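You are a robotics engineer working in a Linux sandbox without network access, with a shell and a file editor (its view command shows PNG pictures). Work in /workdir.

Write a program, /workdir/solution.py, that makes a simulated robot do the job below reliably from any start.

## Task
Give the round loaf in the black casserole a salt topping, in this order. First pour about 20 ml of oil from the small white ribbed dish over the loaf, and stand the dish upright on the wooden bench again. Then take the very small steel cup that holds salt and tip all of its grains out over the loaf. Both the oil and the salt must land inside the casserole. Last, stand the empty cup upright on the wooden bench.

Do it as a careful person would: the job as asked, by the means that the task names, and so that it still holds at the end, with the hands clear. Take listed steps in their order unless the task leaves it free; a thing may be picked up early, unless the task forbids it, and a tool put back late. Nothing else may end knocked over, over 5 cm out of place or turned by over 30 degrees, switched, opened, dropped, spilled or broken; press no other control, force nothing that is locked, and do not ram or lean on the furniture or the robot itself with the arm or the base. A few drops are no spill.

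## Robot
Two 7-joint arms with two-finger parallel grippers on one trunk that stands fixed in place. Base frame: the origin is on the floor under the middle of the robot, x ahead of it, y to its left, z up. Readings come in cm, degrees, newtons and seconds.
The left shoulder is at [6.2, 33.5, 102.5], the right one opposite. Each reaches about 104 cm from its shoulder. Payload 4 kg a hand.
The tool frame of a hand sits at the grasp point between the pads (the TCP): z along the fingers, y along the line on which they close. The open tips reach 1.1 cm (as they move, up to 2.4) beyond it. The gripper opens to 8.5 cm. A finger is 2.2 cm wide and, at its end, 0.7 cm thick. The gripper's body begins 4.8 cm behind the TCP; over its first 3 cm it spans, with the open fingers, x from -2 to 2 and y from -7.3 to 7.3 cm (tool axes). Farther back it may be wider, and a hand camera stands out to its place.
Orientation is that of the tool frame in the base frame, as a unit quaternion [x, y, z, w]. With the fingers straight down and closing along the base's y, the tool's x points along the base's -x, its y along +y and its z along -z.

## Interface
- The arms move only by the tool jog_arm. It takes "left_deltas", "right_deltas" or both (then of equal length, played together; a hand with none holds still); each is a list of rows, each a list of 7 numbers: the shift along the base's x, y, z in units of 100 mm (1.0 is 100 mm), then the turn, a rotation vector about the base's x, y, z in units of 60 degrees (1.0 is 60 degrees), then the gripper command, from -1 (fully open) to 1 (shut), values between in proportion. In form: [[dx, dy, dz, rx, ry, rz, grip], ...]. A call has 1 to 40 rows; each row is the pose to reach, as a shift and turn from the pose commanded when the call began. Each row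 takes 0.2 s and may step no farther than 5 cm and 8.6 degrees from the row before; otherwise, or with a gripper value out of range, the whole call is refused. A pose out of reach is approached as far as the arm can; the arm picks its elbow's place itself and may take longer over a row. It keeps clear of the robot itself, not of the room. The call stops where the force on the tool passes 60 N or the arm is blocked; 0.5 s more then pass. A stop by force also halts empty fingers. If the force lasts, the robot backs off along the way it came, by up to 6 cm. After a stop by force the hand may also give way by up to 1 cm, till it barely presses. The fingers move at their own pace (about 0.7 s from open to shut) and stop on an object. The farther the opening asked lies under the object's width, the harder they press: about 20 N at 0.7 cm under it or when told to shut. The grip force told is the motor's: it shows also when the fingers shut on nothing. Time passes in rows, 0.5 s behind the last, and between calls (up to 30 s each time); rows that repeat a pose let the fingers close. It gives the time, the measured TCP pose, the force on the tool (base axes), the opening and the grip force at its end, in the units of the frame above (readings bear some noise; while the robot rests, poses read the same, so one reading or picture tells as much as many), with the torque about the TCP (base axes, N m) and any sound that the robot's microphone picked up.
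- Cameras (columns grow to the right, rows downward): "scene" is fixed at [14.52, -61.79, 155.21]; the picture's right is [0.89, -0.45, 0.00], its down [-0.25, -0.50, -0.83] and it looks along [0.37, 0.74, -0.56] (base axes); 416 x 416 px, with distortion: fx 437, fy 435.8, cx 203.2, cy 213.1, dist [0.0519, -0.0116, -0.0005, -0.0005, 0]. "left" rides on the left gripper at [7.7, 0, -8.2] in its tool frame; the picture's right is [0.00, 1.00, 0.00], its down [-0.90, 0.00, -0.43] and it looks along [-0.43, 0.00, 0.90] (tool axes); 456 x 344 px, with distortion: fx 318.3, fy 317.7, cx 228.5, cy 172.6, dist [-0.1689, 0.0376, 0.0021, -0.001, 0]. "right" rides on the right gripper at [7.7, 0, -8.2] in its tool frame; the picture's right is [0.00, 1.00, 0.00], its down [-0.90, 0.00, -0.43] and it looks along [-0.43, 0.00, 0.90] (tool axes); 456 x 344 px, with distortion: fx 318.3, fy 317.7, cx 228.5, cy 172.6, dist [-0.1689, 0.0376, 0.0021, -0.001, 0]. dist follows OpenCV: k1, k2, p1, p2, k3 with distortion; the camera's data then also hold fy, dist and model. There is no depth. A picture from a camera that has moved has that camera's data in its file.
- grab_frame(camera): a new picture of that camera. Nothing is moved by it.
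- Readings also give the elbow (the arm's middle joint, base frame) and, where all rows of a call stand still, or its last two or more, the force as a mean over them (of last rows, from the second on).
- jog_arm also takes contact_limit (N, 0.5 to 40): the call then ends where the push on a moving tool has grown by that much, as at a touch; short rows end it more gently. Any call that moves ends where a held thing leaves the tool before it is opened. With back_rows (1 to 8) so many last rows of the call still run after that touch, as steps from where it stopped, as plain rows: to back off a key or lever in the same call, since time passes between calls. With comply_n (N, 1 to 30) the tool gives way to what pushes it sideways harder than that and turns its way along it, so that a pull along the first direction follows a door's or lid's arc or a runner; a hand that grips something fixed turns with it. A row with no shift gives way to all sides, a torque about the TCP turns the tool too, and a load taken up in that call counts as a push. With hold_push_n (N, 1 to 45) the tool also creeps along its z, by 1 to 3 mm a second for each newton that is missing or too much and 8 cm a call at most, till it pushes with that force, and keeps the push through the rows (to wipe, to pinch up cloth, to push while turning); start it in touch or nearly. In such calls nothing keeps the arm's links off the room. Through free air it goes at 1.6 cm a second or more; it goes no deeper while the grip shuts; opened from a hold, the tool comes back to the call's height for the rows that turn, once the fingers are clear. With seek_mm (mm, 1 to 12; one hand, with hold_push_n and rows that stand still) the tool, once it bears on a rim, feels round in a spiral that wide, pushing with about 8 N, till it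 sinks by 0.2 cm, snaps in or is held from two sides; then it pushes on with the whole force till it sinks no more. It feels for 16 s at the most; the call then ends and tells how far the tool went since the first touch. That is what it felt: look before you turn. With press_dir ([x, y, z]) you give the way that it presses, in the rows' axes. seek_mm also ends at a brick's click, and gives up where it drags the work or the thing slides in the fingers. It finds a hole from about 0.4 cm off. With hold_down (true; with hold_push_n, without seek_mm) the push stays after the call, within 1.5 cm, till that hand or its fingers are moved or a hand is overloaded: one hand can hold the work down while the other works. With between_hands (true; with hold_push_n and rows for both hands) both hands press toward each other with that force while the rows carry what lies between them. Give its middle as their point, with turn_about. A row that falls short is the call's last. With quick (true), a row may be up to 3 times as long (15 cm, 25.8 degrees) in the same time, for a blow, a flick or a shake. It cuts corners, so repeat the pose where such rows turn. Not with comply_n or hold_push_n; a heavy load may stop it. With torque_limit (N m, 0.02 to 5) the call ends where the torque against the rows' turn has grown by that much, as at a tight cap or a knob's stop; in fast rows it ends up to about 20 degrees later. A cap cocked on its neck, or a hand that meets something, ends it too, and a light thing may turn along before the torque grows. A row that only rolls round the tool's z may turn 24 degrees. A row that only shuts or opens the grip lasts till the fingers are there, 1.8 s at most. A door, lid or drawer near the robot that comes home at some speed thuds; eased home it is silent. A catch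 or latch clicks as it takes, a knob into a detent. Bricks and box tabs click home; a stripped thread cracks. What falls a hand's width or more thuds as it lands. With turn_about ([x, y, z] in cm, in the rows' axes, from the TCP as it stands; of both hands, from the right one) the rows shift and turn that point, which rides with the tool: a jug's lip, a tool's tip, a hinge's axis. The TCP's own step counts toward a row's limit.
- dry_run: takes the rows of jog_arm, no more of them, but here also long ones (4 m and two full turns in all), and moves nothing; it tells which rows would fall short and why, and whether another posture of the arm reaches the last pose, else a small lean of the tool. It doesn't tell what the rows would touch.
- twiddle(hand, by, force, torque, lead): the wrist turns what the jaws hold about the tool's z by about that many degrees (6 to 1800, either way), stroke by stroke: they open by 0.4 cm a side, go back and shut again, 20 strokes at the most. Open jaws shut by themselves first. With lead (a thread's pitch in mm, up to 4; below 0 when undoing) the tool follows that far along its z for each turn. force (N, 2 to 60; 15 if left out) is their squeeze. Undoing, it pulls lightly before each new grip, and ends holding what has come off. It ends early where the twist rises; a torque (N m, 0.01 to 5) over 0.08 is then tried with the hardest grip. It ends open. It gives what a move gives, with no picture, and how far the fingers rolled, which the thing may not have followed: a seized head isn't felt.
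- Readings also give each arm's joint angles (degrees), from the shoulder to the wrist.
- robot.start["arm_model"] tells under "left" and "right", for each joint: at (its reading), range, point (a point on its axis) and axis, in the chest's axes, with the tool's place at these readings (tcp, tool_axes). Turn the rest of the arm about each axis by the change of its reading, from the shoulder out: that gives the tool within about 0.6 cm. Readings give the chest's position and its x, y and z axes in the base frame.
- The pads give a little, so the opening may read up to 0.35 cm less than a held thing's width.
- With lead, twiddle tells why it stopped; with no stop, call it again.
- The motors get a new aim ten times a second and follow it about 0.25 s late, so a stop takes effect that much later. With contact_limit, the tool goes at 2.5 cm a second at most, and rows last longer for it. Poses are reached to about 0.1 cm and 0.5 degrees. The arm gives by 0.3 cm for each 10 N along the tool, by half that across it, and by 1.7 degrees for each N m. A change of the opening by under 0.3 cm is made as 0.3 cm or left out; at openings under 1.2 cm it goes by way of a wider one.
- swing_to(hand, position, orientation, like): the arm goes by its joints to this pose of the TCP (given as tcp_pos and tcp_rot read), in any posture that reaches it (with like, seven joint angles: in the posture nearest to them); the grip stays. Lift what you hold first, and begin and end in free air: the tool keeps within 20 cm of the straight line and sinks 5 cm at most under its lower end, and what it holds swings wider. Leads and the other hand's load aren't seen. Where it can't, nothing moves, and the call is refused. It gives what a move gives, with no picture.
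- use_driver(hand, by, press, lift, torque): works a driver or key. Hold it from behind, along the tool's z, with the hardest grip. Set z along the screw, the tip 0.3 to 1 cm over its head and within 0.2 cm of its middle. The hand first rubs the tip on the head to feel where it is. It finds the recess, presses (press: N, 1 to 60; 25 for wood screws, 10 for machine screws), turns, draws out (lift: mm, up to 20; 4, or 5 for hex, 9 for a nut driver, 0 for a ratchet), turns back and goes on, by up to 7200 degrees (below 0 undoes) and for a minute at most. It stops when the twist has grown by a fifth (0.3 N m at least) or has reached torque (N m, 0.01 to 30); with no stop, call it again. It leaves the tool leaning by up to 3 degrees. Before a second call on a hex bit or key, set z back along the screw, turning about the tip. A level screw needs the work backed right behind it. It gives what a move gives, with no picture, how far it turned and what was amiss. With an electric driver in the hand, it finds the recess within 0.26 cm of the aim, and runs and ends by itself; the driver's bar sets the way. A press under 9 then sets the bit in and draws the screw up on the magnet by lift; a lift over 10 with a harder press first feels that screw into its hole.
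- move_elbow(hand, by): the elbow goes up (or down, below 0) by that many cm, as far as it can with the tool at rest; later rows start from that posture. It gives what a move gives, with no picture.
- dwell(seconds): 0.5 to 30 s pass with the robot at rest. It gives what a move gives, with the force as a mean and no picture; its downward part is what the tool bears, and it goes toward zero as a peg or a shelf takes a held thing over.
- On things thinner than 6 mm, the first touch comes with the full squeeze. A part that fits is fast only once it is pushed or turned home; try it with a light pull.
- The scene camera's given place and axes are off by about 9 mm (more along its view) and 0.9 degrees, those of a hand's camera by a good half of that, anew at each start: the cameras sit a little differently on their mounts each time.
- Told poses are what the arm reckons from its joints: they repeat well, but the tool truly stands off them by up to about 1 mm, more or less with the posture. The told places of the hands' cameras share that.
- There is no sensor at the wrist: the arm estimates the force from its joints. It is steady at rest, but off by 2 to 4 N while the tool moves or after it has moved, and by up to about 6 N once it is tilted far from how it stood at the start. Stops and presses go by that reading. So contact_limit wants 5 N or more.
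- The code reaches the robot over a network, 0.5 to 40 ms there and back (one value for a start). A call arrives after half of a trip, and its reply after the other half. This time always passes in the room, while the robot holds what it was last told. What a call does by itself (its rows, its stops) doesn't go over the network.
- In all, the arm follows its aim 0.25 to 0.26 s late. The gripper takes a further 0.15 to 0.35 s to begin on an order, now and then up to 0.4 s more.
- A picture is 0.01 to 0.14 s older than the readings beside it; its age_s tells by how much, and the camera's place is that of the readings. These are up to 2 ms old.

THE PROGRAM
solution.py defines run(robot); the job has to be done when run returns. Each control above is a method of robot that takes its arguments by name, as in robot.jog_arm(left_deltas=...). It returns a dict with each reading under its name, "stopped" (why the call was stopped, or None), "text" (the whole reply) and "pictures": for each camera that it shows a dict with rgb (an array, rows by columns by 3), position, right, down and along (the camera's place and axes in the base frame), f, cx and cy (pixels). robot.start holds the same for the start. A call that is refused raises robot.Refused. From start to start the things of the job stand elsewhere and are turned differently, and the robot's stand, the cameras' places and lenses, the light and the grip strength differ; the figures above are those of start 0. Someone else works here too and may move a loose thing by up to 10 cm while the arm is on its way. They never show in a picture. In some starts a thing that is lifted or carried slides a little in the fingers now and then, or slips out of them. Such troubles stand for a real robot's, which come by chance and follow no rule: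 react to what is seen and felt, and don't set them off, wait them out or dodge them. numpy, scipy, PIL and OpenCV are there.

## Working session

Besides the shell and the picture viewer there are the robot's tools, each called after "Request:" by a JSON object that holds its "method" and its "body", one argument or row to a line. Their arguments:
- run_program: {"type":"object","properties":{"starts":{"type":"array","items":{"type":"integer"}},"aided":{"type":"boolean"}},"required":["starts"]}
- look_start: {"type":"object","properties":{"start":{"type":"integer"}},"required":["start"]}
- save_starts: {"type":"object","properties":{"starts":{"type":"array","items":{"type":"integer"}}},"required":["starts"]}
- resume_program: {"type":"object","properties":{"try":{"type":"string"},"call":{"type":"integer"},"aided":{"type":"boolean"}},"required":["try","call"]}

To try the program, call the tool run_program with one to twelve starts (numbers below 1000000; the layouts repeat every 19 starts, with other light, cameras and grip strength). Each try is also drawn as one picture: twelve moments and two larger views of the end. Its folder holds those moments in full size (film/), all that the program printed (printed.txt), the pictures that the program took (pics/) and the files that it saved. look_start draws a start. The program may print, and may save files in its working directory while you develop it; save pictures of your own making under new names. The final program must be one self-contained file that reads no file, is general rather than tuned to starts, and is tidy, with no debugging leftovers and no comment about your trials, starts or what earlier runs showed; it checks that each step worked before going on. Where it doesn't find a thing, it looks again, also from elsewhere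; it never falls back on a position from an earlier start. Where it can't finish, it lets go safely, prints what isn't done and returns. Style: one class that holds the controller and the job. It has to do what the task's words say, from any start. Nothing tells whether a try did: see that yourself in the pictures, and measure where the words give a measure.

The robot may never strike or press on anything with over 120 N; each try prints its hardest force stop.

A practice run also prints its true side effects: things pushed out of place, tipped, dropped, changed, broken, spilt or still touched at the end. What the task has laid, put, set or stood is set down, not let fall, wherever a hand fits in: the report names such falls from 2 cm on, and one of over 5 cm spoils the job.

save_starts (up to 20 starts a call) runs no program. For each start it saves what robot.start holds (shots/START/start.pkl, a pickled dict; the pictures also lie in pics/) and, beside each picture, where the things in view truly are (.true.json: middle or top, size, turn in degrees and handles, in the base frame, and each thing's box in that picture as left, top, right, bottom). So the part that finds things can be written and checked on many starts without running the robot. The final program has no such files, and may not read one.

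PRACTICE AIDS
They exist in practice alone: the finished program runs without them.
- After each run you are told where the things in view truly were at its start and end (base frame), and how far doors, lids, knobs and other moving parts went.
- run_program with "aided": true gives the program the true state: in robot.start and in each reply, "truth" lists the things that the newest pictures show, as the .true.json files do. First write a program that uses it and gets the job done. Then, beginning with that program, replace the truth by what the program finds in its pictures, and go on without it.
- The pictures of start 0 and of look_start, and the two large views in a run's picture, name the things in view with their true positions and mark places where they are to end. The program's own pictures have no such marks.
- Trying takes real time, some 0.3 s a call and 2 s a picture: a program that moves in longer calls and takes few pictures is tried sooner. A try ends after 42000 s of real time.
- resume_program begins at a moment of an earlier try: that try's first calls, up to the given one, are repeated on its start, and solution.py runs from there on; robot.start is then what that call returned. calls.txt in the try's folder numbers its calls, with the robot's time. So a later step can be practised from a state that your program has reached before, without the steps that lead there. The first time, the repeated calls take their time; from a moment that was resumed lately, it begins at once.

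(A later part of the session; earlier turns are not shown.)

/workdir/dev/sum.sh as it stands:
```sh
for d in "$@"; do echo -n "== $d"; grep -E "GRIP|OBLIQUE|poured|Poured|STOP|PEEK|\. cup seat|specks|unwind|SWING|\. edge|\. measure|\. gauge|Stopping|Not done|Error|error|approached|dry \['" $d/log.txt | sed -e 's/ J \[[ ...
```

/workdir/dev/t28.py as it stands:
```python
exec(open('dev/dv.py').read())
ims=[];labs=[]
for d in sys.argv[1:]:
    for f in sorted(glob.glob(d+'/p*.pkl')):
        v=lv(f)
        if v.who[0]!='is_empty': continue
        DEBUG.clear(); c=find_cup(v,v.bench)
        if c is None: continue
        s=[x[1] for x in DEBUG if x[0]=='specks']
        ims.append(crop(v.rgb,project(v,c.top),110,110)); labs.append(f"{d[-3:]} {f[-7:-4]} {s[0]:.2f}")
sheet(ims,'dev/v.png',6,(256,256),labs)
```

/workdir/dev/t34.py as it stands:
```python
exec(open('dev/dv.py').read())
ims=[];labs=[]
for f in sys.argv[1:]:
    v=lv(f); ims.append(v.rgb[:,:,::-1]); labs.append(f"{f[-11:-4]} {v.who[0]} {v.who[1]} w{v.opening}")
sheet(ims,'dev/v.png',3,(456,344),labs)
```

View /workdir/runs/039_start133/film.png

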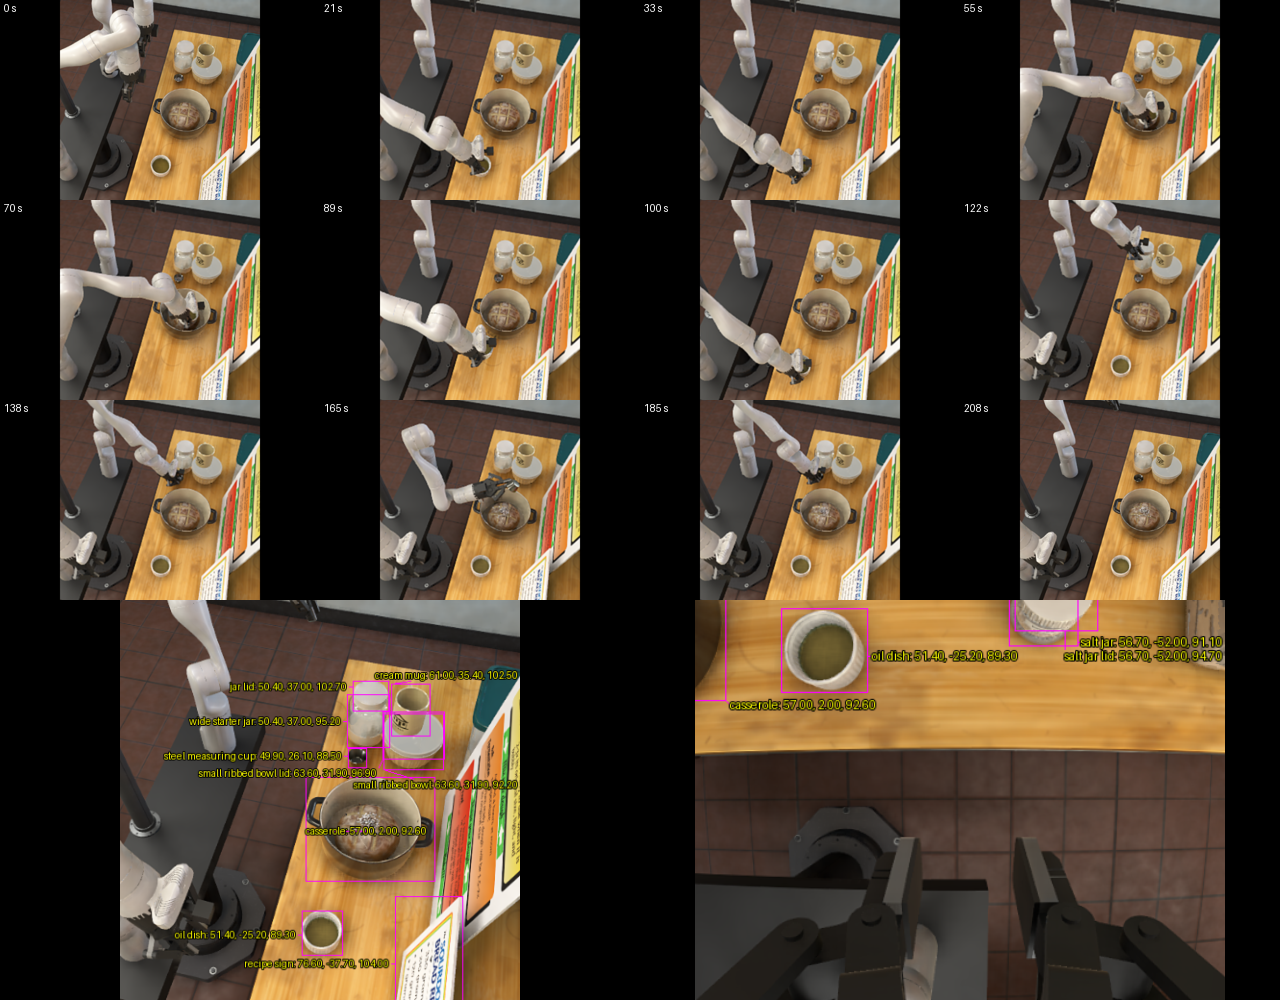

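Request:
{"method": "run_program", "body": {
  "starts": [134,135,136,137,138,139,140,141,142,143,144,145]
}}

```text
start 134: the program ran to its end; ended at 207 s after 114 calls; force stops 0; side effects: none; picture: runs/040_start134/film.png
truly, at the start (base frame, cm): oil dish middle [55.7, -13.8, 89.3], turned -70.0 degrees; casserole middle [52.0, 7.0, 92.6], turned 0.0 degrees; timber bench top [58.0, -55.0, 87.0], turned -90.0 degrees; steel measuring cup middle [40.4, 31.0, 88.5], turned 25.0 degrees; jar lid middle [45.4, 42.0, 102.7], turned -90.0 degrees; cream mug middle [56.0, 40.4, 102.5], turned 100.0 degrees; wide starter jar middle [45.4, 42.0, 95.2], turned -90.0 degrees; sourdough loaf middle [51.9, 7.0, 91.0]; process poster board middle [74.7, 0.6, 123.0], turned -90.0 degrees; small ribbed bowl lid middle [58.6, 36.9, 96.9], turned -90.0 degrees; recipe sign middle [71.6, -32.7, 104.0], turned -90.0 degrees; small ribbed bowl middle [58.6, 36.9, 92.2], turned -90.0 degrees
truly, at the end (base frame, cm): oil dish middle [55.5, -13.8, 89.3], turned -67.0 degrees; casserole middle [52.0, 7.0, 92.6], turned 0.0 degrees; timber bench top [58.0, -55.0, 87.0], turned -90.0 degrees; steel measuring cup middle [40.4, 31.0, 88.5], turned 23.0 degrees; jar lid middle [45.4, 42.0, 102.7], turned -90.0 degrees; cream mug middle [56.0, 40.4, 102.5], turned 100.0 degrees; wide starter jar middle [45.4, 42.0, 95.2], turned -90.0 degrees; salt jar lid middle [51.7, -47.0, 94.7], turned -90.0 degrees; small sieve middle [45.7, -71.6, 106.5], turned -149.0 degrees; small ribbed bowl lid middle [58.6, 36.9, 96.9], turned -90.0 degrees; salt jar middle [51.7, -47.0, 91.1], turned -90.0 degrees; red box lid middle [57.5, -71.9, 109.5], turned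 -95.0 degrees; small ribbed bowl middle [58.6, 36.9, 92.2], turned -90.0 degrees; recipe sign middle [71.6, -32.7, 104.0], turned -90.0 degrees; flour tub lid middle [52.6, -74.2, 104.7], turned -95.0 degrees; small bran box middle [57.5, -71.9, 107.4], turned -95.0 degrees
Poured 20.1 ml of oil; the dish stands on the bench.
The salt is tipped out; the empty cup stands on the bench.
Done.

start 135: the program ran to its end; ended at 233 s after 126 calls; force stops 0; side effects: none; picture: runs/040_start135/film.png
truly, at the start (base frame, cm): oil dish middle [49.5, -16.2, 89.3], turned -139.0 degrees; casserole middle [57.0, 12.0, 92.6], turned 0.0 degrees; timber bench top [63.0, -50.0, 87.0], turned -90.0 degrees; steel measuring cup middle [43.4, 28.9, 88.5], turned -82.0 degrees; jar lid middle [50.4, 47.0, 102.7], turned -90.0 degrees; sourdough loaf middle [56.9, 12.0, 91.0]; cream mug middle [61.0, 45.4, 102.5], turned 100.0 degrees; wide starter jar middle [50.4, 47.0, 95.2], turned -90.0 degrees; process poster board middle [79.7, 5.6, 123.0], turned -90.0 degrees
truly, at the end (base frame, cm): oil dish middle [49.8, -16.2, 89.3], turned -141.0 degrees; casserole middle [57.0, 12.0, 92.6], turned 0.0 degrees; timber bench top [63.0, -50.0, 87.0], turned -90.0 degrees; steel measuring cup middle [44.7, 28.8, 88.5], turned -89.0 degrees; jar lid middle [50.4, 47.0, 102.7], turned -90.0 degrees; small sieve middle [50.7, -66.6, 106.5], turned -149.0 degrees; wide starter jar middle [50.4, 47.0, 95.2], turned -90.0 degrees; cream mug middle [61.0, 45.4, 102.5], turned 100.0 degrees; salt jar lid middle [56.7, -42.0, 94.7], turned -90.0 degrees; small ribbed bowl lid middle [63.6, 41.9, 96.9], turned -90.0 degrees; salt jar middle [56.7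, -42.0, 91.1], turned -90.0 degrees; red box lid middle [62.5, -66.9, 109.5], turned -95.0 degrees; flour tub lid middle [57.6, -69.2, 104.7], turned -95.0 degrees; small bran box middle [62.5, -66.9, 107.4], turned -95.0 degrees; small ribbed bowl middle [63.6, 41.9, 92.2], turned -90.0 degrees
Poured 21.0 ml of oil; the dish stands on the bench.
The salt is tipped out; the empty cup stands on the bench.
Done.

start 136: the program ran to its end; ended at 220 s after 120 calls; force stops 0; side effects: none; picture: runs/040_start136/film.png
truly, at the start (base frame, cm): oil dish middle [40.7, -22.7, 89.3], turned 35.0 degrees; casserole middle [52.0, 2.0, 92.6], turned 0.0 degrees; timber bench top [58.0, -60.0, 87.0], turned -90.0 degrees; steel measuring cup middle [41.9, 24.4, 88.5], turned -80.0 degrees; jar lid middle [45.4, 37.0, 102.7], turned -90.0 degrees; cream mug middle [56.0, 35.4, 102.5], turned 100.0 degrees; wide starter jar middle [45.4, 37.0, 95.2], turned -90.0 degrees; sourdough loaf middle [51.9, 2.0, 91.0]; small ribbed bowl lid middle [58.6, 31.9, 96.9], turned -90.0 degrees; process poster board middle [74.7, -4.4, 123.0], turned -90.0 degrees; small ribbed bowl middle [58.6, 31.9, 92.2], turned -90.0 degrees
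truly, at the end (base frame, cm): oil dish middle [42.2, -22.8, 89.3], turned 35.0 degrees; casserole middle [52.0, 2.0, 92.6], turned 0.0 degrees; timber bench top [58.0, -60.0, 87.0], turned -90.0 degrees; steel measuring cup middle [41.8, 24.2, 88.5], turned -80.0 degrees; jar lid middle [45.4, 37.0, 102.7], turned -90.0 degrees; wide starter jar middle [45.4, 37.0, 95.2], turned -90.0 degrees; cream mug middle [56.0, 35.4, 102.5], turned 100.0 degrees; salt jar lid middle [51.7, -52.0, 94.7], turned -90.0 degrees; small ribbed bowl lid middle [58.6, 31.9, 96.9], turned -90.0 degrees; salt jar middle [51.7, -52.0, 91.1], turned -90.0 degrees; small sieve middle [45.7, -76.6, 106.5], turned -149.0 degrees; recipe sign middle [71.6, -37.7, 104.0], turned -90.0 degrees; small ribbed bowl middle [58.6, 31.9, 92.2], turned -90.0 degrees
Poured 20.7 ml of oil; the dish stands on the bench.
The salt is tipped out; the empty cup stands on the bench.
Done.

start 137: the program ran to its end; ended at 216 s after 114 calls; force stops 0; side effects: none; picture: runs/040_start137/film.png
truly, at the start (base frame, cm): oil dish middle [53.2, -35.3, 89.3], turned -103.0 degrees; casserole middle [57.0, 7.0, 92.6], turned 0.0 degrees; steel measuring cup middle [45.6, 31.2, 88.5], turned -121.0 degrees; jar lid middle [50.4, 42.0, 102.7], turned -90.0 degrees; cream mug middle [61.0, 40.4, 102.5], turned 100.0 degrees; wide starter jar middle [50.4, 42.0, 95.2], turned -90.0 degrees; sourdough loaf middle [56.9, 7.0, 91.0]; small ribbed bowl lid middle [63.6, 36.9, 96.9], turned -90.0 degrees
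truly, at the end (base frame, cm): oil dish middle [53.4, -35.2, 89.3], turned -102.0 degrees; casserole middle [57.0, 7.0, 92.6], turned 0.0 degrees; steel measuring cup middle [45.9, 30.2, 88.5], turned -128.0 degrees; jar lid middle [50.4, 42.0, 102.7], turned -90.0 degrees; wide starter jar middle [50.4, 42.0, 95.2], turned -90.0 degrees; cream mug middle [61.0, 40.4, 102.5], turned 100.0 degrees; salt jar lid middle [56.7, -47.0, 94.7], turned -90.0 degrees; small ribbed bowl lid middle [63.6, 36.9, 96.9], turned -90.0 degrees; salt jar middle [56.7, -47.0, 91.1], turned -90.0 degrees; small ribbed bowl middle [63.6, 36.9, 92.2], turned -90.0 degrees; flour tub lid middle [57.6, -74.2, 104.7], turned -95.0 degrees
Poured 18.9 ml of oil; the dish stands on the bench.
The salt is tipped out; the empty cup stands on the bench.
Done.

start 138: the program ran to its end; ended at 214 s after 115 calls; force stops 0; side effects: none; picture: runs/040_start138/film.png
truly, at the start (base frame, cm): oil dish middle [49.5, -24.8, 89.3], turned 97.0 degrees; casserole middle [62.0, 7.0, 92.6], turned 0.0 degrees; timber bench top [68.0, -55.0, 87.0], turned -90.0 degrees; steel measuring cup middle [58.1, 24.6, 88.5], turned 179.0 degrees; jar lid middle [55.4, 42.0, 102.7], turned -90.0 degrees; wide starter jar middle [55.4, 42.0, 95.2], turned -90.0 degrees; cream mug middle [66.0, 40.4, 102.5], turned 100.0 degrees
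truly, at the end (base frame, cm): oil dish middle [51.2, -24.9, 89.3], turned 94.0 degrees; casserole middle [62.0, 7.0, 92.6], turned 0.0 degrees; timber bench top [68.0, -55.0, 87.0], turned -90.0 degrees; steel measuring cup middle [57.8, 24.5, 88.5], turned 169.0 degrees; jar lid middle [55.4, 42.0, 102.7], turned -90.0 degrees; wide starter jar middle [55.4, 42.0, 95.2], turned -90.0 degrees; cream mug middle [66.0, 40.4, 102.5], turned 100.0 degrees; salt jar lid middle [61.7, -47.0, 94.7], turned -90.0 degrees; small sieve middle [55.7, -71.6, 106.5], turned -149.0 degrees; salt jar middle [61.7, -47.0, 91.1], turned -90.0 degrees; small ribbed bowl lid middle [68.6, 36.9, 96.9], turned -90.0 degrees
Poured 19.7 ml of oil; the dish stands on the bench.
The salt is tipped out; the empty cup stands on the bench.
Done.

start 139: the program ran to its end; ended at 289 s after 165 calls; force stops 0; side effects: none; picture: runs/040_start139/film.png
truly, at the start (base frame, cm): oil dish middle [53.7, -16.2, 89.3], turned 116.0 degrees; casserole middle [52.0, 7.0, 92.6], turned 0.0 degrees; steel measuring cup middle [42.7, 31.0, 88.5], turned -137.0 degrees; jar lid middle [45.4, 42.0, 102.7], turned -90.0 degrees; cream mug middle [56.0, 40.4, 102.5], turned 100.0 degrees; sourdough loaf middle [51.9, 7.0, 91.0]; wide starter jar middle [45.4, 42.0, 95.2], turned -90.0 degrees; process poster board middle [74.7, 0.6, 123.0], turned -90.0 degrees; small ribbed bowl lid middle [58.6, 36.9, 96.9], turned -90.0 degrees; recipe sign middle [71.6, -32.7, 104.0], turned -90.0 degrees; small ribbed bowl middle [58.6, 36.9, 92.2], turned -90.0 degrees
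truly, at the end (base frame, cm): oil dish middle [53.7, -16.3, 89.3], turned 117.0 degrees; casserole middle [52.0, 7.0, 92.6], turned 0.0 degrees; timber bench top [58.0, -55.0, 87.0], turned -90.0 degrees; steel measuring cup middle [42.6, 30.9, 88.5], turned -135.0 degrees; jar lid middle [45.4, 42.0, 102.7], turned -90.0 degrees; cream mug middle [56.0, 40.4, 102.5], turned 100.0 degrees; wide starter jar middle [45.4, 42.0, 95.2], turned -90.0 degrees; salt jar lid middle [51.7, -47.0, 94.7], turned -90.0 degrees; small ribbed bowl lid middle [58.6, 36.9, 96.9], turned -90.0 degrees; salt jar middle [51.7, -47.0, 91.1], turned -90.0 degrees; small ribbed bowl middle [58.6, 36.9, 92.2], turned -90.0 degrees; recipe sign middle [71.6, -32.7, 104.0], turned -90.0 degrees; flour tub lid middle [52.6, -74.2, 104.7], turned -95.0 degrees
Poured 18.8 ml of oil; the dish stands on the bench.
The salt is tipped out; the empty cup stands on the bench.
Done.

start 140: the program ran to its end; ended at 315 s after 177 calls; force stops 0; side effects: none; picture: runs/040_start140/film.png
truly, at the start (base frame, cm): oil dish middle [66.5, -24.2, 89.3], turned 135.0 degrees; casserole middle [62.0, 12.0, 92.6], turned 0.0 degrees; steel measuring cup middle [55.7, 31.8, 88.5], turned 111.0 degrees; jar lid middle [55.4, 47.0, 102.7], turned -90.0 degrees; sourdough loaf middle [61.9, 12.0, 91.0]
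truly, at the end (base frame, cm): oil dish middle [66.7, -24.0, 89.3], turned 139.0 degrees; casserole middle [62.0, 12.0, 92.6], turned 0.0 degrees; steel measuring cup middle [51.9, 36.9, 88.5], turned 113.0 degrees; jar lid middle [55.4, 47.0, 102.7], turned -90.0 degrees; wide starter jar middle [55.4, 47.0, 95.2], turned -90.0 degrees; cream mug middle [66.0, 45.4, 102.5], turned 100.0 degrees; salt jar lid middle [61.7, -42.0, 94.7], turned -90.0 degrees; salt jar middle [61.7, -42.0, 91.1], turned -90.0 degrees; small ribbed bowl lid middle [68.6, 41.9, 96.9], turned -90.0 degrees; flour tub lid middle [62.6, -69.2, 104.7], turned -95.0 degrees
Poured 19.9 ml of oil; the dish stands on the bench.
The salt is tipped out; the empty cup stands on the bench.
Done.

start 141: the program ran to its end; ended at 291 s after 166 calls; force stops 0; side effects: none; picture: runs/040_start141/film.png
truly, at the start (base frame, cm): oil dish middle [47.8, -18.9, 89.3], turned -61.0 degrees; casserole middle [57.0, 7.0, 92.6], turned 0.0 degrees; timber bench top [63.0, -55.0, 87.0], turned -90.0 degrees; steel measuring cup middle [43.2, 30.5, 88.5], turned 85.0 degrees; jar lid middle [50.4, 42.0, 102.7], turned -90.0 degrees; sourdough loaf middle [56.9, 7.0, 91.0]; cream mug middle [61.0, 40.4, 102.5], turned 100.0 degrees; wide starter jar middle [50.4, 42.0, 95.2], turned -90.0 degrees; process poster board middle [79.7, 0.6, 123.0], turned -90.0 degrees
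truly, at the end (base frame, cm): oil dish middle [47.8, -19.0, 89.3], turned -61.0 degrees; casserole middle [57.0, 7.0, 92.6], turned 0.0 degrees; timber bench top [63.0, -55.0, 87.0], turned -90.0 degrees; steel measuring cup middle [44.9, 30.0, 88.5], turned 84.0 degrees; jar lid middle [50.4, 42.0, 102.7], turned -90.0 degrees; wide starter jar middle [50.4, 42.0, 95.2], turned -90.0 degrees; cream mug middle [61.0, 40.4, 102.5], turned 100.0 degrees; salt jar lid middle [56.7, -47.0, 94.7], turned -90.0 degrees; small ribbed bowl lid middle [63.6, 36.9, 96.9], turned -90.0 degrees; salt jar middle [56.7, -47.0, 91.1], turned -90.0 degrees; small ribbed bowl middle [63.6, 36.9, 92.2], turned -90.0 degrees; flour tub lid middle [57.6, -74.2, 104.7], turned -95.0 degrees
Poured 19.3 ml of oil; the dish stands on the bench.
The salt is tipped out; the empty cup stands on the bench.
Done.

start 142: the program ran to its end; ended at 213 s after 115 calls; force stops 0; side effects: none; picture: runs/040_start142/film.png
truly, at the start (base frame, cm): oil dish middle [46.9, -30.5, 89.3], turned -110.0 degrees; casserole middle [57.0, 7.0, 92.6], turned 0.0 degrees; timber bench top [63.0, -55.0, 87.0], turned -90.0 degrees; steel measuring cup middle [46.4, 26.0, 88.5], turned -11.0 degrees; jar lid middle [50.4, 42.0, 102.7], turned -90.0 degrees; sourdough loaf middle [56.9, 7.0, 91.0]; cream mug middle [61.0, 40.4, 102.5], turned 100.0 degrees; wide starter jar middle [50.4, 42.0, 95.2], turned -90.0 degrees; small ribbed bowl lid middle [63.6, 36.9, 96.9], turned -90.0 degrees
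truly, at the end (base frame, cm): oil dish middle [46.8, -30.6, 89.3], turned -109.0 degrees; casserole middle [57.0, 7.0, 92.6], turned 0.0 degrees; timber bench top [63.0, -55.0, 87.0], turned -90.0 degrees; steel measuring cup middle [46.3, 25.7, 88.5], turned -14.0 degrees; jar lid middle [50.4, 42.0, 102.7], turned -90.0 degrees; wide starter jar middle [50.4, 42.0, 95.2], turned -90.0 degrees; cream mug middle [61.0, 40.4, 102.5], turned 100.0 degrees; salt jar lid middle [56.7, -47.0, 94.7], turned -90.0 degrees; small sieve middle [50.7, -71.6, 106.5], turned -149.0 degrees; small ribbed bowl lid middle [63.6, 36.9, 96.9], turned -90.0 degrees; salt jar middle [56.7, -47.0, 91.1], turned -90.0 degrees; red box lid middle [62.5, -71.9, 109.5], turned -95.0 degrees; small ribbed bowl middle [63.6, 36.9, 92.2], turned -90.0 degrees; flour tub lid middle [57.6, -74.2, 104.7], turned -95.0 degrees
Poured 19.2 ml of oil; the dish stands on the bench.
The salt is tipped out; the empty cup stands on the bench.
Done.

start 143: the program ran to its end; ended at 205 s after 115 calls; force stops 0; side effects: none; picture: runs/040_start143/film.png
truly, at the start (base frame, cm): oil dish middle [42.7, -10.2, 89.3], turned 78.0 degrees; casserole middle [52.0, 12.0, 92.6], turned 0.0 degrees; steel measuring cup middle [38.6, 30.7, 88.5], turned -95.0 degrees; jar lid middle [45.4, 47.0, 102.7], turned -90.0 degrees; sourdough loaf middle [51.9, 12.0, 91.0]; process poster board middle [74.7, 5.6, 123.0], turned -90.0 degrees; cream mug middle [56.0, 45.4, 102.5], turned 100.0 degrees; wide starter jar middle [45.4, 47.0, 95.2], turned -90.0 degrees; small ribbed bowl lid middle [58.6, 41.9, 96.9], turned -90.0 degrees; recipe sign middle [71.6, -27.7, 104.0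], turned -90.0 degrees
truly, at the end (base frame, cm): oil dish middle [42.7, -10.3, 89.3], turned 78.0 degrees; casserole middle [52.0, 12.0, 92.6], turned 0.0 degrees; timber bench top [58.0, -50.0, 87.0], turned -90.0 degrees; steel measuring cup middle [40.5, 30.4, 88.5], turned -103.0 degrees; jar lid middle [45.4, 47.0, 102.7], turned -90.0 degrees; cream mug middle [56.0, 45.4, 102.5], turned 100.0 degrees; small sieve middle [45.7, -66.6, 106.5], turned -149.0 degrees; wide starter jar middle [45.4, 47.0, 95.2], turned -90.0 degrees; salt jar lid middle [51.7, -42.0, 94.7], turned -90.0 degrees; small ribbed bowl lid middle [58.6, 41.9, 96.9], turned -90.0 degrees; salt jar middle [51.7, -42.0, 91.1], turned -90.0 degrees; flour tub lid middle [52.6, -69.2, 104.7], turned -95.0 degrees; small ribbed bowl middle [58.6, 41.9, 92.2], turned -90.0 degrees; recipe sign middle [71.6, -27.7, 104.0], turned -90.0 degrees; flour tub middle [52.6, -69.2, 95.9], turned -95.0 degrees
Poured 20.3 ml of oil; the dish stands on the bench.
The salt is tipped out; the empty cup stands on the bench.
Done.

start 144: the program ran to its end; ended at 226 s after 124 calls; force stops 0; side effects: none; picture: runs/040_start144/film.png
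truly, at the start (base frame, cm): oil dish middle [60.6, -25.1, 89.3], turned -148.0 degrees; casserole middle [57.0, 7.0, 92.6], turned 0.0 degrees; timber bench top [63.0, -55.0, 87.0], turned -90.0 degrees; steel measuring cup middle [50.4, 26.2, 88.5], turned 39.0 degrees; jar lid middle [50.4, 42.0, 102.7], turned -90.0 degrees; cream mug middle [61.0, 40.4, 102.5], turned 100.0 degrees; wide starter jar middle [50.4, 42.0, 95.2], turned -90.0 degrees; sourdough loaf middle [56.9, 7.0, 91.0]; small ribbed bowl lid middle [63.6, 36.9, 96.9], turned -90.0 degrees
truly, at the end (base frame, cm): oil dish middle [60.6, -25.1, 89.3], turned -149.0 degrees; casserole middle [57.0, 7.0, 92.6], turned 0.0 degrees; timber bench top [63.0, -55.0, 87.0], turned -90.0 degrees; steel measuring cup middle [55.2, 22.5, 88.5], turned 40.0 degrees; jar lid middle [50.4, 42.0, 102.7], turned -90.0 degrees; cream mug middle [61.0, 40.4, 102.5], turned 100.0 degrees; small ribbed bowl lid middle [63.6, 36.9, 96.9], turned -90.0 degrees; wide starter jar middle [50.4, 42.0, 95.2], turned -90.0 degrees; sourdough loaf middle [56.9, 7.0, 91.0]; small ribbed bowl middle [63.6, 36.9, 92.2], turned -90.0 degrees; process poster board middle [79.7, 0.6, 123.0], turned -90.0 degrees; salt jar lid middle [56.7, -47.0, 94.7], turned -90.0 degrees; small sieve middle [50.7, -71.6, 106.5], turned -149.0 degrees; salt jar middle [56.7, -47.0, 91.1], turned -90.0 degrees; flour tub lid middle [57.6, -74.2, 104.7], turned -95.0 degrees
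Poured 19.4 ml of oil; the dish stands on the bench.
Stopping: there is no room to take the salt cup
Not done: tip out the salt; stand the cup on the bench

start 145: the program ran to its end; ended at 259 s after 153 calls; force stops 0; side effects: none; picture: runs/040_start145/film.png
truly, at the start (base frame, cm): oil dish middle [57.7, -32.5, 89.3], turned -161.0 degrees; casserole middle [52.0, 7.0, 92.6], turned 0.0 degrees; timber bench top [58.0, -55.0, 87.0], turned -90.0 degrees; steel measuring cup middle [44.0, 30.1, 88.5], turned 78.0 degrees; jar lid middle [45.4, 42.0, 102.7], turned -90.0 degrees; cream mug middle [56.0, 40.4, 102.5], turned 100.0 degrees; wide starter jar middle [45.4, 42.0, 95.2], turned -90.0 degrees; sourdough loaf middle [51.9, 7.0, 91.0]; small ribbed bowl lid middle [58.6, 36.9, 96.9], turned -90.0 degrees; process poster board middle [74.7, 0.6, 123.0], turned -90.0 degrees; recipe sign middle [71.6, -32.7, 104.0], turned -90.0 degrees
truly, at the end (base frame, cm): oil dish middle [57.6, -32.5, 89.3], turned -161.0 degrees; casserole middle [52.0, 7.0, 92.6], turned 0.0 degrees; timber bench top [58.0, -55.0, 87.0], turned -90.0 degrees; steel measuring cup middle [44.0, 28.3, 88.5], turned 62.0 degrees; jar lid middle [45.4, 42.0, 102.7], turned -90.0 degrees; cream mug middle [56.0, 40.4, 102.5], turned 100.0 degrees; wide starter jar middle [45.4, 42.0, 95.2], turned -90.0 degrees; salt jar lid middle [51.7, -47.0, 94.7], turned -90.0 degrees; small sieve middle [45.7, -71.6, 106.5], turned -149.0 degrees; small ribbed bowl lid middle [58.6, 36.9, 96.9], turned -90.0 degrees; salt jar middle [51.7, -47.0, 91.1], turned -90.0 degrees; small ribbed bowl middle [58.6, 36.9, 92.2], turned -90.0 degrees; red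 box lid middle [57.5, -71.9, 109.5], turned -95.0 degrees; recipe sign middle [71.6, -32.7, 104.0], turned -90.0 degrees; flour tub lid middle [52.6, -74.2, 104.7], turned -95.0 degrees; small bran box middle [57.5, -71.9, 107.4], turned -95.0 degrees
Poured 19.5 ml of oil; the dish stands on the bench.
The salt is tipped out; the empty cup stands on the bench.
Done.
```

```bash
cd /workdir; sh dev/sum.sh runs/040_* | sed -e 's/gauge [0-9.]* [0-9.]* /g/g' | cut -c1-900; tail -25 runs/040_start144/log.txt | cut -c1-220; ls runs/040_start144/*.pkl | tail -4
```

```text
== runs/040_start134specks 0.41 0.3; 
oil dish [ 55.72 -13.83 91.61] 77.0 az 0 side -1 room 2.62 w 0.78 force 30.7; measure 0.98 0.82 77.78; g[-1.82 -0.04] 76.86; g[-1.48 0.01] 77.04; g[-1.02 0.05] 77.46; g[-1.32 0.03] 61.48; poured 32.77 15.98; g[-1.4 0.02] 57.33; poured 33.7 20.13; edge 33.92 -13.45 [ 55.62 -13.87 91.61]; measure 0.93 0.85 57.81; Poured 20.1 ml of oil; the dish stands on the bench.; specks 0.72 0.22; 
salt cup [40.48 31.01 89.92] 0 az -9 side -1 room 5.53 w 0.7 force 30.8; cup seat 1.0 0.1 1.95; cup seat 1.0 0.44 6.58; edge 33.73 -0.02 [40.43 30.93 90.04]; cup seat 1.0 0.14 3.14; cup seat 1.0 0.1 2.15; specks 0.05 0.22; specks 0.05 0.12; 
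== runs/040_start135specks 0.5 0.31; 
oil dish [ 49.54 -16.15 91.57] 61.6 az 15 side -1 room 10.17 w 0.72 force 36.1; measure 1.0 0.8 61.12; g[ 1.08 -0.19] 60.24; g[ 0.62 -0.19] 59.61; g[ 1.36 -0.16] 60.15; g[-1.45 -0.1 ] 45.47; poured 39.57 14.69; g[-1.38 -0.05] 42.35; poured 41.52 17.8; g[-1.37 -0.1 ] 41.66; poured 41.92 18.49; g[-1.46 -0.05] 39.17; poured 42.32 20.98; edge 38.58 -2.65 [ 49.48 -16.25 91.57]; measure 0.92 0.84 40.24; Poured 21.0 ml of oil; the dish stands on the bench.; specks 0.56 0.22; 
salt cup [43.36 28.82 89.85] 0 az -24 side -1 room 3.56 w 0.84 force 35.7; cup seat 1.0 0.22 2.36; cup seat 0.98 0.34 7.67; edge 38.05 1.42 [44.73 28.75 89.94]; cup seat 1.0 0.35 9.98; cup seat 1.0 0.31 10.26; specks 0.03 0.22; specks 0.03 0.12; 
== runs/040_start136specks 0.61 0.29; 
oil dish [ 40.78 -22.72 91.51] 70.9 az 15 side -1 room 14.12 w 0.8 force 37.4; measure 0.91 0.59 74.04; g[ 1.84 -0.19] 69.56; g[ 1.33 -0.17] 70.09; g[ 1.19 -0.16] 69.75; g[ 1.33 -0.15] 53.78; poured 35.54 15.98; g[ 0.8 -0.16] 51.03; poured 36.61 18.72; g[ 1.1 -0.16] 49.09; poured 37.01 20.66; edge 34.0 1.45 [ 42.25 -22.81 91.51]; measure 0.95 0.66 50.08; Poured 20.7 ml of oil; the dish stands on the bench.; specks 0.62 0.21; 
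salt cup [41.97 24.37 89.91] 0 az -24 side -1 room 4.84 w 0.83 force 37.6; cup seat 1.0 0.07 2.07; cup seat 1.0 0.31 5.51; edge 34.0 -1.21 [41.89 24.27 90.02]; cup seat 1.0 0.09 3.27; cup seat 1.0 0.14 4.7; specks 0.09 0.21; specks 0.06 0.11; 
== runs/040_start137specks 0.46 0.31; 
oil dish [ 53.32 -35.24 91.55] 64.0 az 15 side 1 room 3.62 w 0.8 force 32.1; measure 0.97 1.0 63.92; g[-0.4 0.05] 64.46; g[4.36 0.11] 63.24; g[5.68 0.2 ] 62.65; g[5.64 0.19] 46.03; poured 38.45 16.63; g[5.81 0.16] 43.76; poured 39.37 18.9; edge 38.2 -6.89 [ 53.34 -35.16 91.55]; measure 0.87 0.96 45.36; Poured 18.9 ml of oil; the dish stands on the bench.; specks 0.64 0.21; 
salt cup [45.68 31.23 89.96] 0 az -24 side -1 room 3.71 w 0.76 force 31.4; cup seat 1.0 0.19 2.1; cup seat 1.0 0.5 6.66; edge 38.2 -0.77 [45.65 31.13 90.16]; cup seat 0.89 1.96 13.17; cup seat 0.93 1.32 15.43; specks 0.09 0.21; specks 0.07 0.12; 
== runs/040_start138specks 0.44 0.35; 
oil dish [ 49.5 -24.72 91.57] 77.7 az 15 side -1 room 10.11 w 0.77 force 20.6; measure 0.97 0.87 77.06; g[-1.39 -0.1 ] 76.48; g[-5.11 0.09] 76.44; g[-4.78 0.05] 76.47; g[-4.67 0.12] 63.6; poured 33.11 12.88; g[-7.27 0.21] 56.8; poured 35.15 19.67; edge 42.93 1.68 [ 51.18 -24.84 91.57]; measure 0.88 0.84 56.81; Poured 19.7 ml of oil; the dish stands on the bench.; specks 0.68 0.21; 
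salt cup [58.14 24.55 89.91] 0 az -69 side -1 room 3.19 w 0.84 force 21.2; cup seat 0.99 0.12 1.73; cup seat 0.97 0.73 7.33; edge 42.76 -8.62 [58.06 24.44 90.07]; cup seat 1.0 0.57 14.0; cup seat 1.0 0.54 13.42; specks 0.05 0.21; specks 0.05 0.12; 
== runs/040_start139specks 0.42 0.3; 
oil dish [ 53.76 -16.19 91.54] 73.6 az 15 side -1 room 2.95 w 0.73 force 44.0; measure 0.97 0.81 73.5; g[-1.09 -0.07] 72.09; g[-1.18 -0.09] 72.4; g[-1.1 -0.09] 72.52; g[-1.38 -0.05] 57.81; poured 34.5 14.71; g[-1.24 -0.04] 53.69; poured 36.01 18.83; edge 34.0 -11.56 [ 53.81 -16.22 91.54]; measure 0.92 0.85 55.5; Poured 18.8 ml of oil; the dish stands on the bench.; specks 0.52 0.21; 
salt cup [42.83 31.07 89.9 ] 0 az -9 side -1 room 3.56 w 0.81 force 44.1; cup seat 1.0 0.13 1.67; cup seat 1.0 0.36 7.0; edge 34.0 -2.13 [42.81 30.98 90.01]; cup seat 1.0 0.11 2.31; cup seat 1.0 0.13 2.66; specks 0.71 0.21; specks 0.7 0.11; specks 0.67 0.21; 
salt cup [42.76 30.98 89.91] 0 az -9 side -1 room 3.69 w 0.81 force 44.1; cup seat 1.0 0.09 1.27; cup seat 0.99 0.35 6.73; edge 34.0 -2.06 [42.74 30.99 90.04]; cup seat 1.0 0.08 2.15; cup seat 1.0 0.07 2.12; specks 0.06 0.21; specks 0.05 0.11; 
== runs/040_start140specks 0.65 0.35; 
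oil dish [ 66.53 -24.26 91.58] 75.4 az 15 side 1 room 3.56 w 0.75 force 24.9; measure 0.97 1.0 75.51; g[-1.41 0.03] 75.43; g[0.6 0.15] 76.48; g[1. 0.15] 76.83; g[1.32 0.11] 60.53; poured 32.99 16.3; g[0.99 0.14] 56.94; poured 33.81 19.89; edge 43.14 -15.05 [ 66.44 -24.2 91.58]; measure 0.97 0.98 56.33; Poured 19.9 ml of oil; the dish stands on the bench.; specks 0.65 0.22; 
salt cup [55.73 31.72 89.85] 0 az -39 side -1 room 3.31 w 0.81 force 25.0; cup seat 1.0 0.16 3.39; cup seat 0.98 0.56 7.4; edge 42.69 -6.22 [55.59 31.6 90.04]; cup seat 1.0 0.32 9.09; cup seat 1.0 0.36 11.16; specks 0.66 0.22; specks 0.74 0.12; specks 0.54 0.22; specks 0.65 0.22; 
salt cup [52. 36.99 89.86] 0 az -24 side -1 room 3.34 w 0.81 force 24.9; cup seat 1.0 0.23 2.87; cup seat 1.0 0.47 8.96; edge 42.68 -2.59 [51.95 36.89 89.95]; cup seat 1.0 0.25 9.63; cup seat 1.0 0.25 11.16; specks 0.08 0.22; specks 0.08 0.12; 
== runs/040_start141specks 0.39 0.33; 
oil dish [ 47.86 -18.87 91.66] 71.9 az 15 side -1 room 13.49 w 0.67 force 41.3; measure 1.0 0.82 72.15; g[-1.8 -0.16] 71.19; g[-1.27 -0.15] 71.12; g[-1.16 -0.14] 71.11; g[-0.63 -0.06] 57.69; poured 35.03 13.42; g[-1.33 -0.14] 51.86; poured 37.07 19.25; edge 38.66 -1.0 [ 47.91 -19. 91.66]; measure 0.99 0.86 52.02; Poured 19.3 ml of oil; the dish stands on the bench.; specks 0.42 0.22; 
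salt cup [43.3 30.52 89.88] 0 az -9 side -1 room 6.21 w 0.79 force 41.1; cup seat 1.0 0.37 2.54; cup seat 1.0 0.51 6.84; edge 38.32 1.73 [45. 30.4 90.05]; cup seat 1.0 0.32 2.93; cup seat 1.0 0.28 1.75; specks 0.55 0.22; specks 0.43 0.12; specks 0.29 0.22; 
salt cup [45.07 30.28 89.9 ] 0 az -24 side -1 room 5.91 w 0.79 force 40.8; cup seat 1.0 0.17 2.02; cup seat 0.98 0.51 6.56; edge 38.32 -0.06 [45.06 30.1 90.06]; cup seat 1.0 0.45 4.41; cup seat 1.0 0.24 3.82; specks 0.09 0.22; specks 0.04 0.12; 
== runs/040_start142specks 0.47 0.31; 
oil dish [ 46.87 -30.52 91.52] 67.5 az 15 side -1 room 4.4 w 0.77 force 43.5; measure 1.0 0.9 66.73; g[-0.01 -0.05] 66.2; g[-0.49 -0.08] 66.08; g[-0.17 -0.07] 65.57; g[-2.95 -0.08] 50.84; poured 37.2 14.73; g[-2.89 -0.02] 46.34; poured 38.92 19.23; edge 38.2 -0.35 [ 46.8 -30.66 91.52]; measure 0.99 0.93 47.31; Poured 19.2 ml of oil; the dish stands on the bench.; specks 0.8 0.22; 
salt cup [46.44 25.96 89.84] 0 az -24 side -1 room 3.13 w 0.77 force 43.8; cup seat 1.0 0.17 3.13; cup seat 1.0 0.61 7.92; edge 38.2 -1.51 [46.39 25.81 90.02]; cup seat 1.0 0.43 7.92; cup seat 1.0 0.41 8.45; specks 0.03 0.22; specks 0.04 0.12; 
== runs/040_start143specks 0.45 0.3; 
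oil dish [ 42.83 -10.18 91.59] 64.4 az 15 side -1 room 11.08 w 0.8 force 44.9; measure 0.98 0.76 64.06; g[-0.03 0. ] 62.51; g[-0.08 0.02] 63.13; g[-0.52 -0.04] 63.16; g[-0.26 -0.01] 48.17; poured 38.23 14.99; g[-3.45 0.03] 42.84; poured 39.91 20.32; edge 33.89 -0.7 [ 42.84 -10.16 91.59]; measure 0.96 0.73 43.54; Poured 20.3 ml of oil; the dish stands on the bench.; specks 0.56 0.22; 
salt cup [38.69 30.79 89.86] 0 az -9 side -1 room 2.31 w 0.8 force 44.6; cup seat 0.99 0.37 2.73; cup seat 1.0 0.52 6.43; edge 33.74 1.68 [40.42 30.66 90.11]; cup seat 1.0 0.24 2.74; cup seat 1.0 0.39 4.21; specks 0.05 0.22; specks 0.05 0.12; 
== runs/040_start144specks 0.5 0.32; 
oil dish [ 60.72 -25.08 91.71] 61.6 az 15 side -1 room 3.96 w 0.8 force 29.3; measure 0.95 0.71 62.52; g[ 0.74 -0.08] 61.37; g[ 0.3 -0.09] 60.97; g[ 0.47 -0.06] 60.78; g[ 0.06 -0.05] 44.85; poured 39.29 15.93; g[ 0.48 -0.05] 41.35; poured 40.6 19.43; edge 38.61 -13.85 [ 60.71 -25.09 91.71]; measure 0.94 0.72 42.79; Poured 19.4 ml of oil; the dish stands on the bench.; specks 0.75 0.21; 
salt cup [50.48 26.19 89.94] 0 az -39 side -1 room 3.03 w 0.8 force 30.0; cup seat 1.0 0.2 3.07; cup seat 0.98 0.49 6.42; edge 38.07 -5.63 [50.39 26.05 90.08]; cup seat 1.0 0.29 4.82; cup seat 1.0 0.3 4.19; specks 0.57 0.21; specks 0.36 0.12; specks 0.57 0.21; specks 0.07 0.11; specks 0.46 0.21; Stopping: there is no room to take the salt cup; Not done: tip out the salt; stand the cup on the bench; 
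== runs/040_start145specks 0.59 0.32; 
oil dish [ 57.66 -32.43 91.53] 61.5 az 30 side 1 room 2.54 w 0.82 force 28.8; measure 0.93 1.0 60.93; g[ 1.08 -0.11] 61.43; g[ 1.16 -0.11] 61.04; g[ 0.67 -0.08] 60.13; g[ 2.14 -0.01] 42.65; poured 39.59 17.48; g[1.82 0.01] 40.64; poured 40.12 19.49; edge 33.76 -15.62 [ 57.64 -32.41 91.53]; measure 0.93 0.96 41.92; Poured 19.5 ml of oil; the dish stands on the bench.; specks 0.55 0.21; 
salt cup [44.11 30.06 89.89] 0 az -24 side -1 room 3.87 w 0.86 force 28.8; cup seat 1.0 0.05 1.49; cup seat 0.84 2.25 6.56; edge 34.16 -3.24 [44.08 29.87 89.99]; cup seat 0.86 1.92 7.65; cup seat 0.82 1.94 7.95; specks 0.65 0.21; specks 0.62 0.21; 
salt cup [44.19 28.52 89.9 ] 0 az -24 side -1 room 3.65 w 0.74 force 28.5; cup seat 1.0 0.08 1.94; cup seat 0.97 0.33 4.75; edge 34.15 -3.33 [44.15 28.33 90.03]; cup seat 0.99 0.2 4.62; cup seat 1.0 0.17 4.79; specks 0.08 0.21; specks 0.08 0.11; 
110 t=205.5 l n=10 [46.99, 26.04, 99.48] w 2.4 J [ 68   3  57 121   4  33 -14   8  31 144]    
111 PIC p22 ['is_empty', 'do_salt', 'run']
    . cup 0.98 1.0
    . specks 0.36 0.12
112 t=207.3 l n=6 [46.79, 26.04, 113.1] w 2.4 J [ 74  -9  52 101  18  62 -26   5  39 144]    
113 t=208.2 l n=2 [46.96, 26.01, 113.12] w 2.4 J [ 74  -8  53 101  17  62 -26   5  39 144]    
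114 PIC p23 ['look_down', 'search', 'take']
    . cup 0.99 1.0
    . specks 0.57 0.21
115 dry []
116 t=210.4 l n=8 [47.69, 22.65, 113.19] w 2.4 J [ 80 -11  49 106  28  55  -7   6  41 144]    
117 t=211.5 l n=3 [47.7, 22.65, 113.2] w 2.4 J [ 80 -11  49 106  28  55  -7   6  41 144]    
118 t=216.5 l n=9 [47.66, 22.75, 102.39] w 2.4 J [ 77  -2  55 122  25  31  -6   7  34 144]    
119 t=219.6 l n=5 [47.72, 22.66, 96.44] w 2.4 J [ 71   7  56 129   9  15   9   9  28 144]    
120 PIC p24 ['take', 'take', 'do_salt']
    . cup 0.84 1.0
    . specks 0.07 0.11
121 t=221.2 l n=5 [47.69, 22.71, 102.41] w 2.4 J [ 81  -2  59 122  26  31  -6   7  34 144]    
122 t=223.5 l n=9 [47.71, 22.68, 113.21] w 2.4 J [ 83 -12  51 106  30  56  -8   6  41 144]    
123 t=225.6 l n=8 [51.77, 22.55, 113.07] w 2.4 J [ 79   5  68  94  -1  59 -11   8  29 144]    
124 PIC p25 ['look_down', 'search', 'take']
    . cup 0.96 1.0
    . specks 0.46 0.21
Stopping: there is no room to take the salt cup
Not done: tip out the salt; stand the cup on the bench
runs/040_start144/p22.pkl
runs/040_start144/p23.pkl
runs/040_start144/p24.pkl
runs/040_start144/p25.pkl
```

```bash
cd /workdir; python3 dev/t34.py $(ls runs/040_start144/p*.pkl | tail -3)
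```

```text
(no output)
```

View /workdir/dev/v.png

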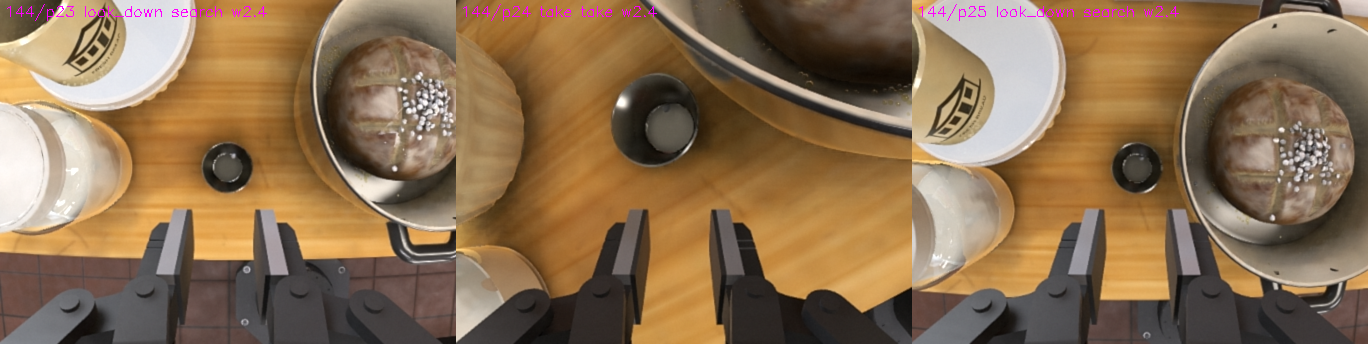

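```bash
cd /workdir; for d in runs/036_* runs/038_* runs/039_* runs/040_*; do echo $d $(stat -c %y $d/p01.pkl | cut -c12-19) $(stat -c %y $d/log.txt | cut -c12-19) $(stat -c %y $d/film.png | cut -c12-19); done; python3 dev/t28.py runs/039_* runs/040_*; uptime
```

```text
runs/036_start112 08:20:07 10:22:37 00:00:00
runs/036_start113 08:20:25 10:11:37 00:00:00
runs/036_start114 08:20:09 09:50:07 00:00:00
runs/036_start115 08:20:24 09:57:41 00:00:00
runs/036_start116 08:20:24 10:06:04 00:00:00
runs/036_start117 08:20:26 10:03:14 00:00:00
runs/036_start118 08:20:08 09:56:11 00:00:00
runs/036_start124 08:20:08 10:09:09 00:00:00
runs/038_start116 12:15:14 13:03:06 00:00:00
runs/039_start133 13:06:00 13:39:39 00:00:00
runs/040_start134 13:41:54 16:19:08 00:00:00
runs/040_start135 13:41:25 16:44:14 00:00:00
runs/040_start136 13:41:58 16:19:40 00:00:00
runs/040_start137 13:41:58 16:21:56 00:00:00
runs/040_start138 13:41:41 16:22:53 00:00:00
runs/040_start139 13:41:26 16:04:40 00:00:00
runs/040_start140 13:41:39 16:23:29 00:00:00
runs/040_start141 13:41:41 16:24:06 00:00:00
runs/040_start142 13:41:58 16:04:17 00:00:00
runs/040_start143 13:41:24 16:11:37 00:00:00
runs/040_start144 13:41:26 15:16:50 00:00:00
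runs/040_start145 13:41:41 15:40:38 00:00:00
 16:47:00 up 1 day,  9:22,  0 users,  load average: 0.04, 0.02, 0.00
```

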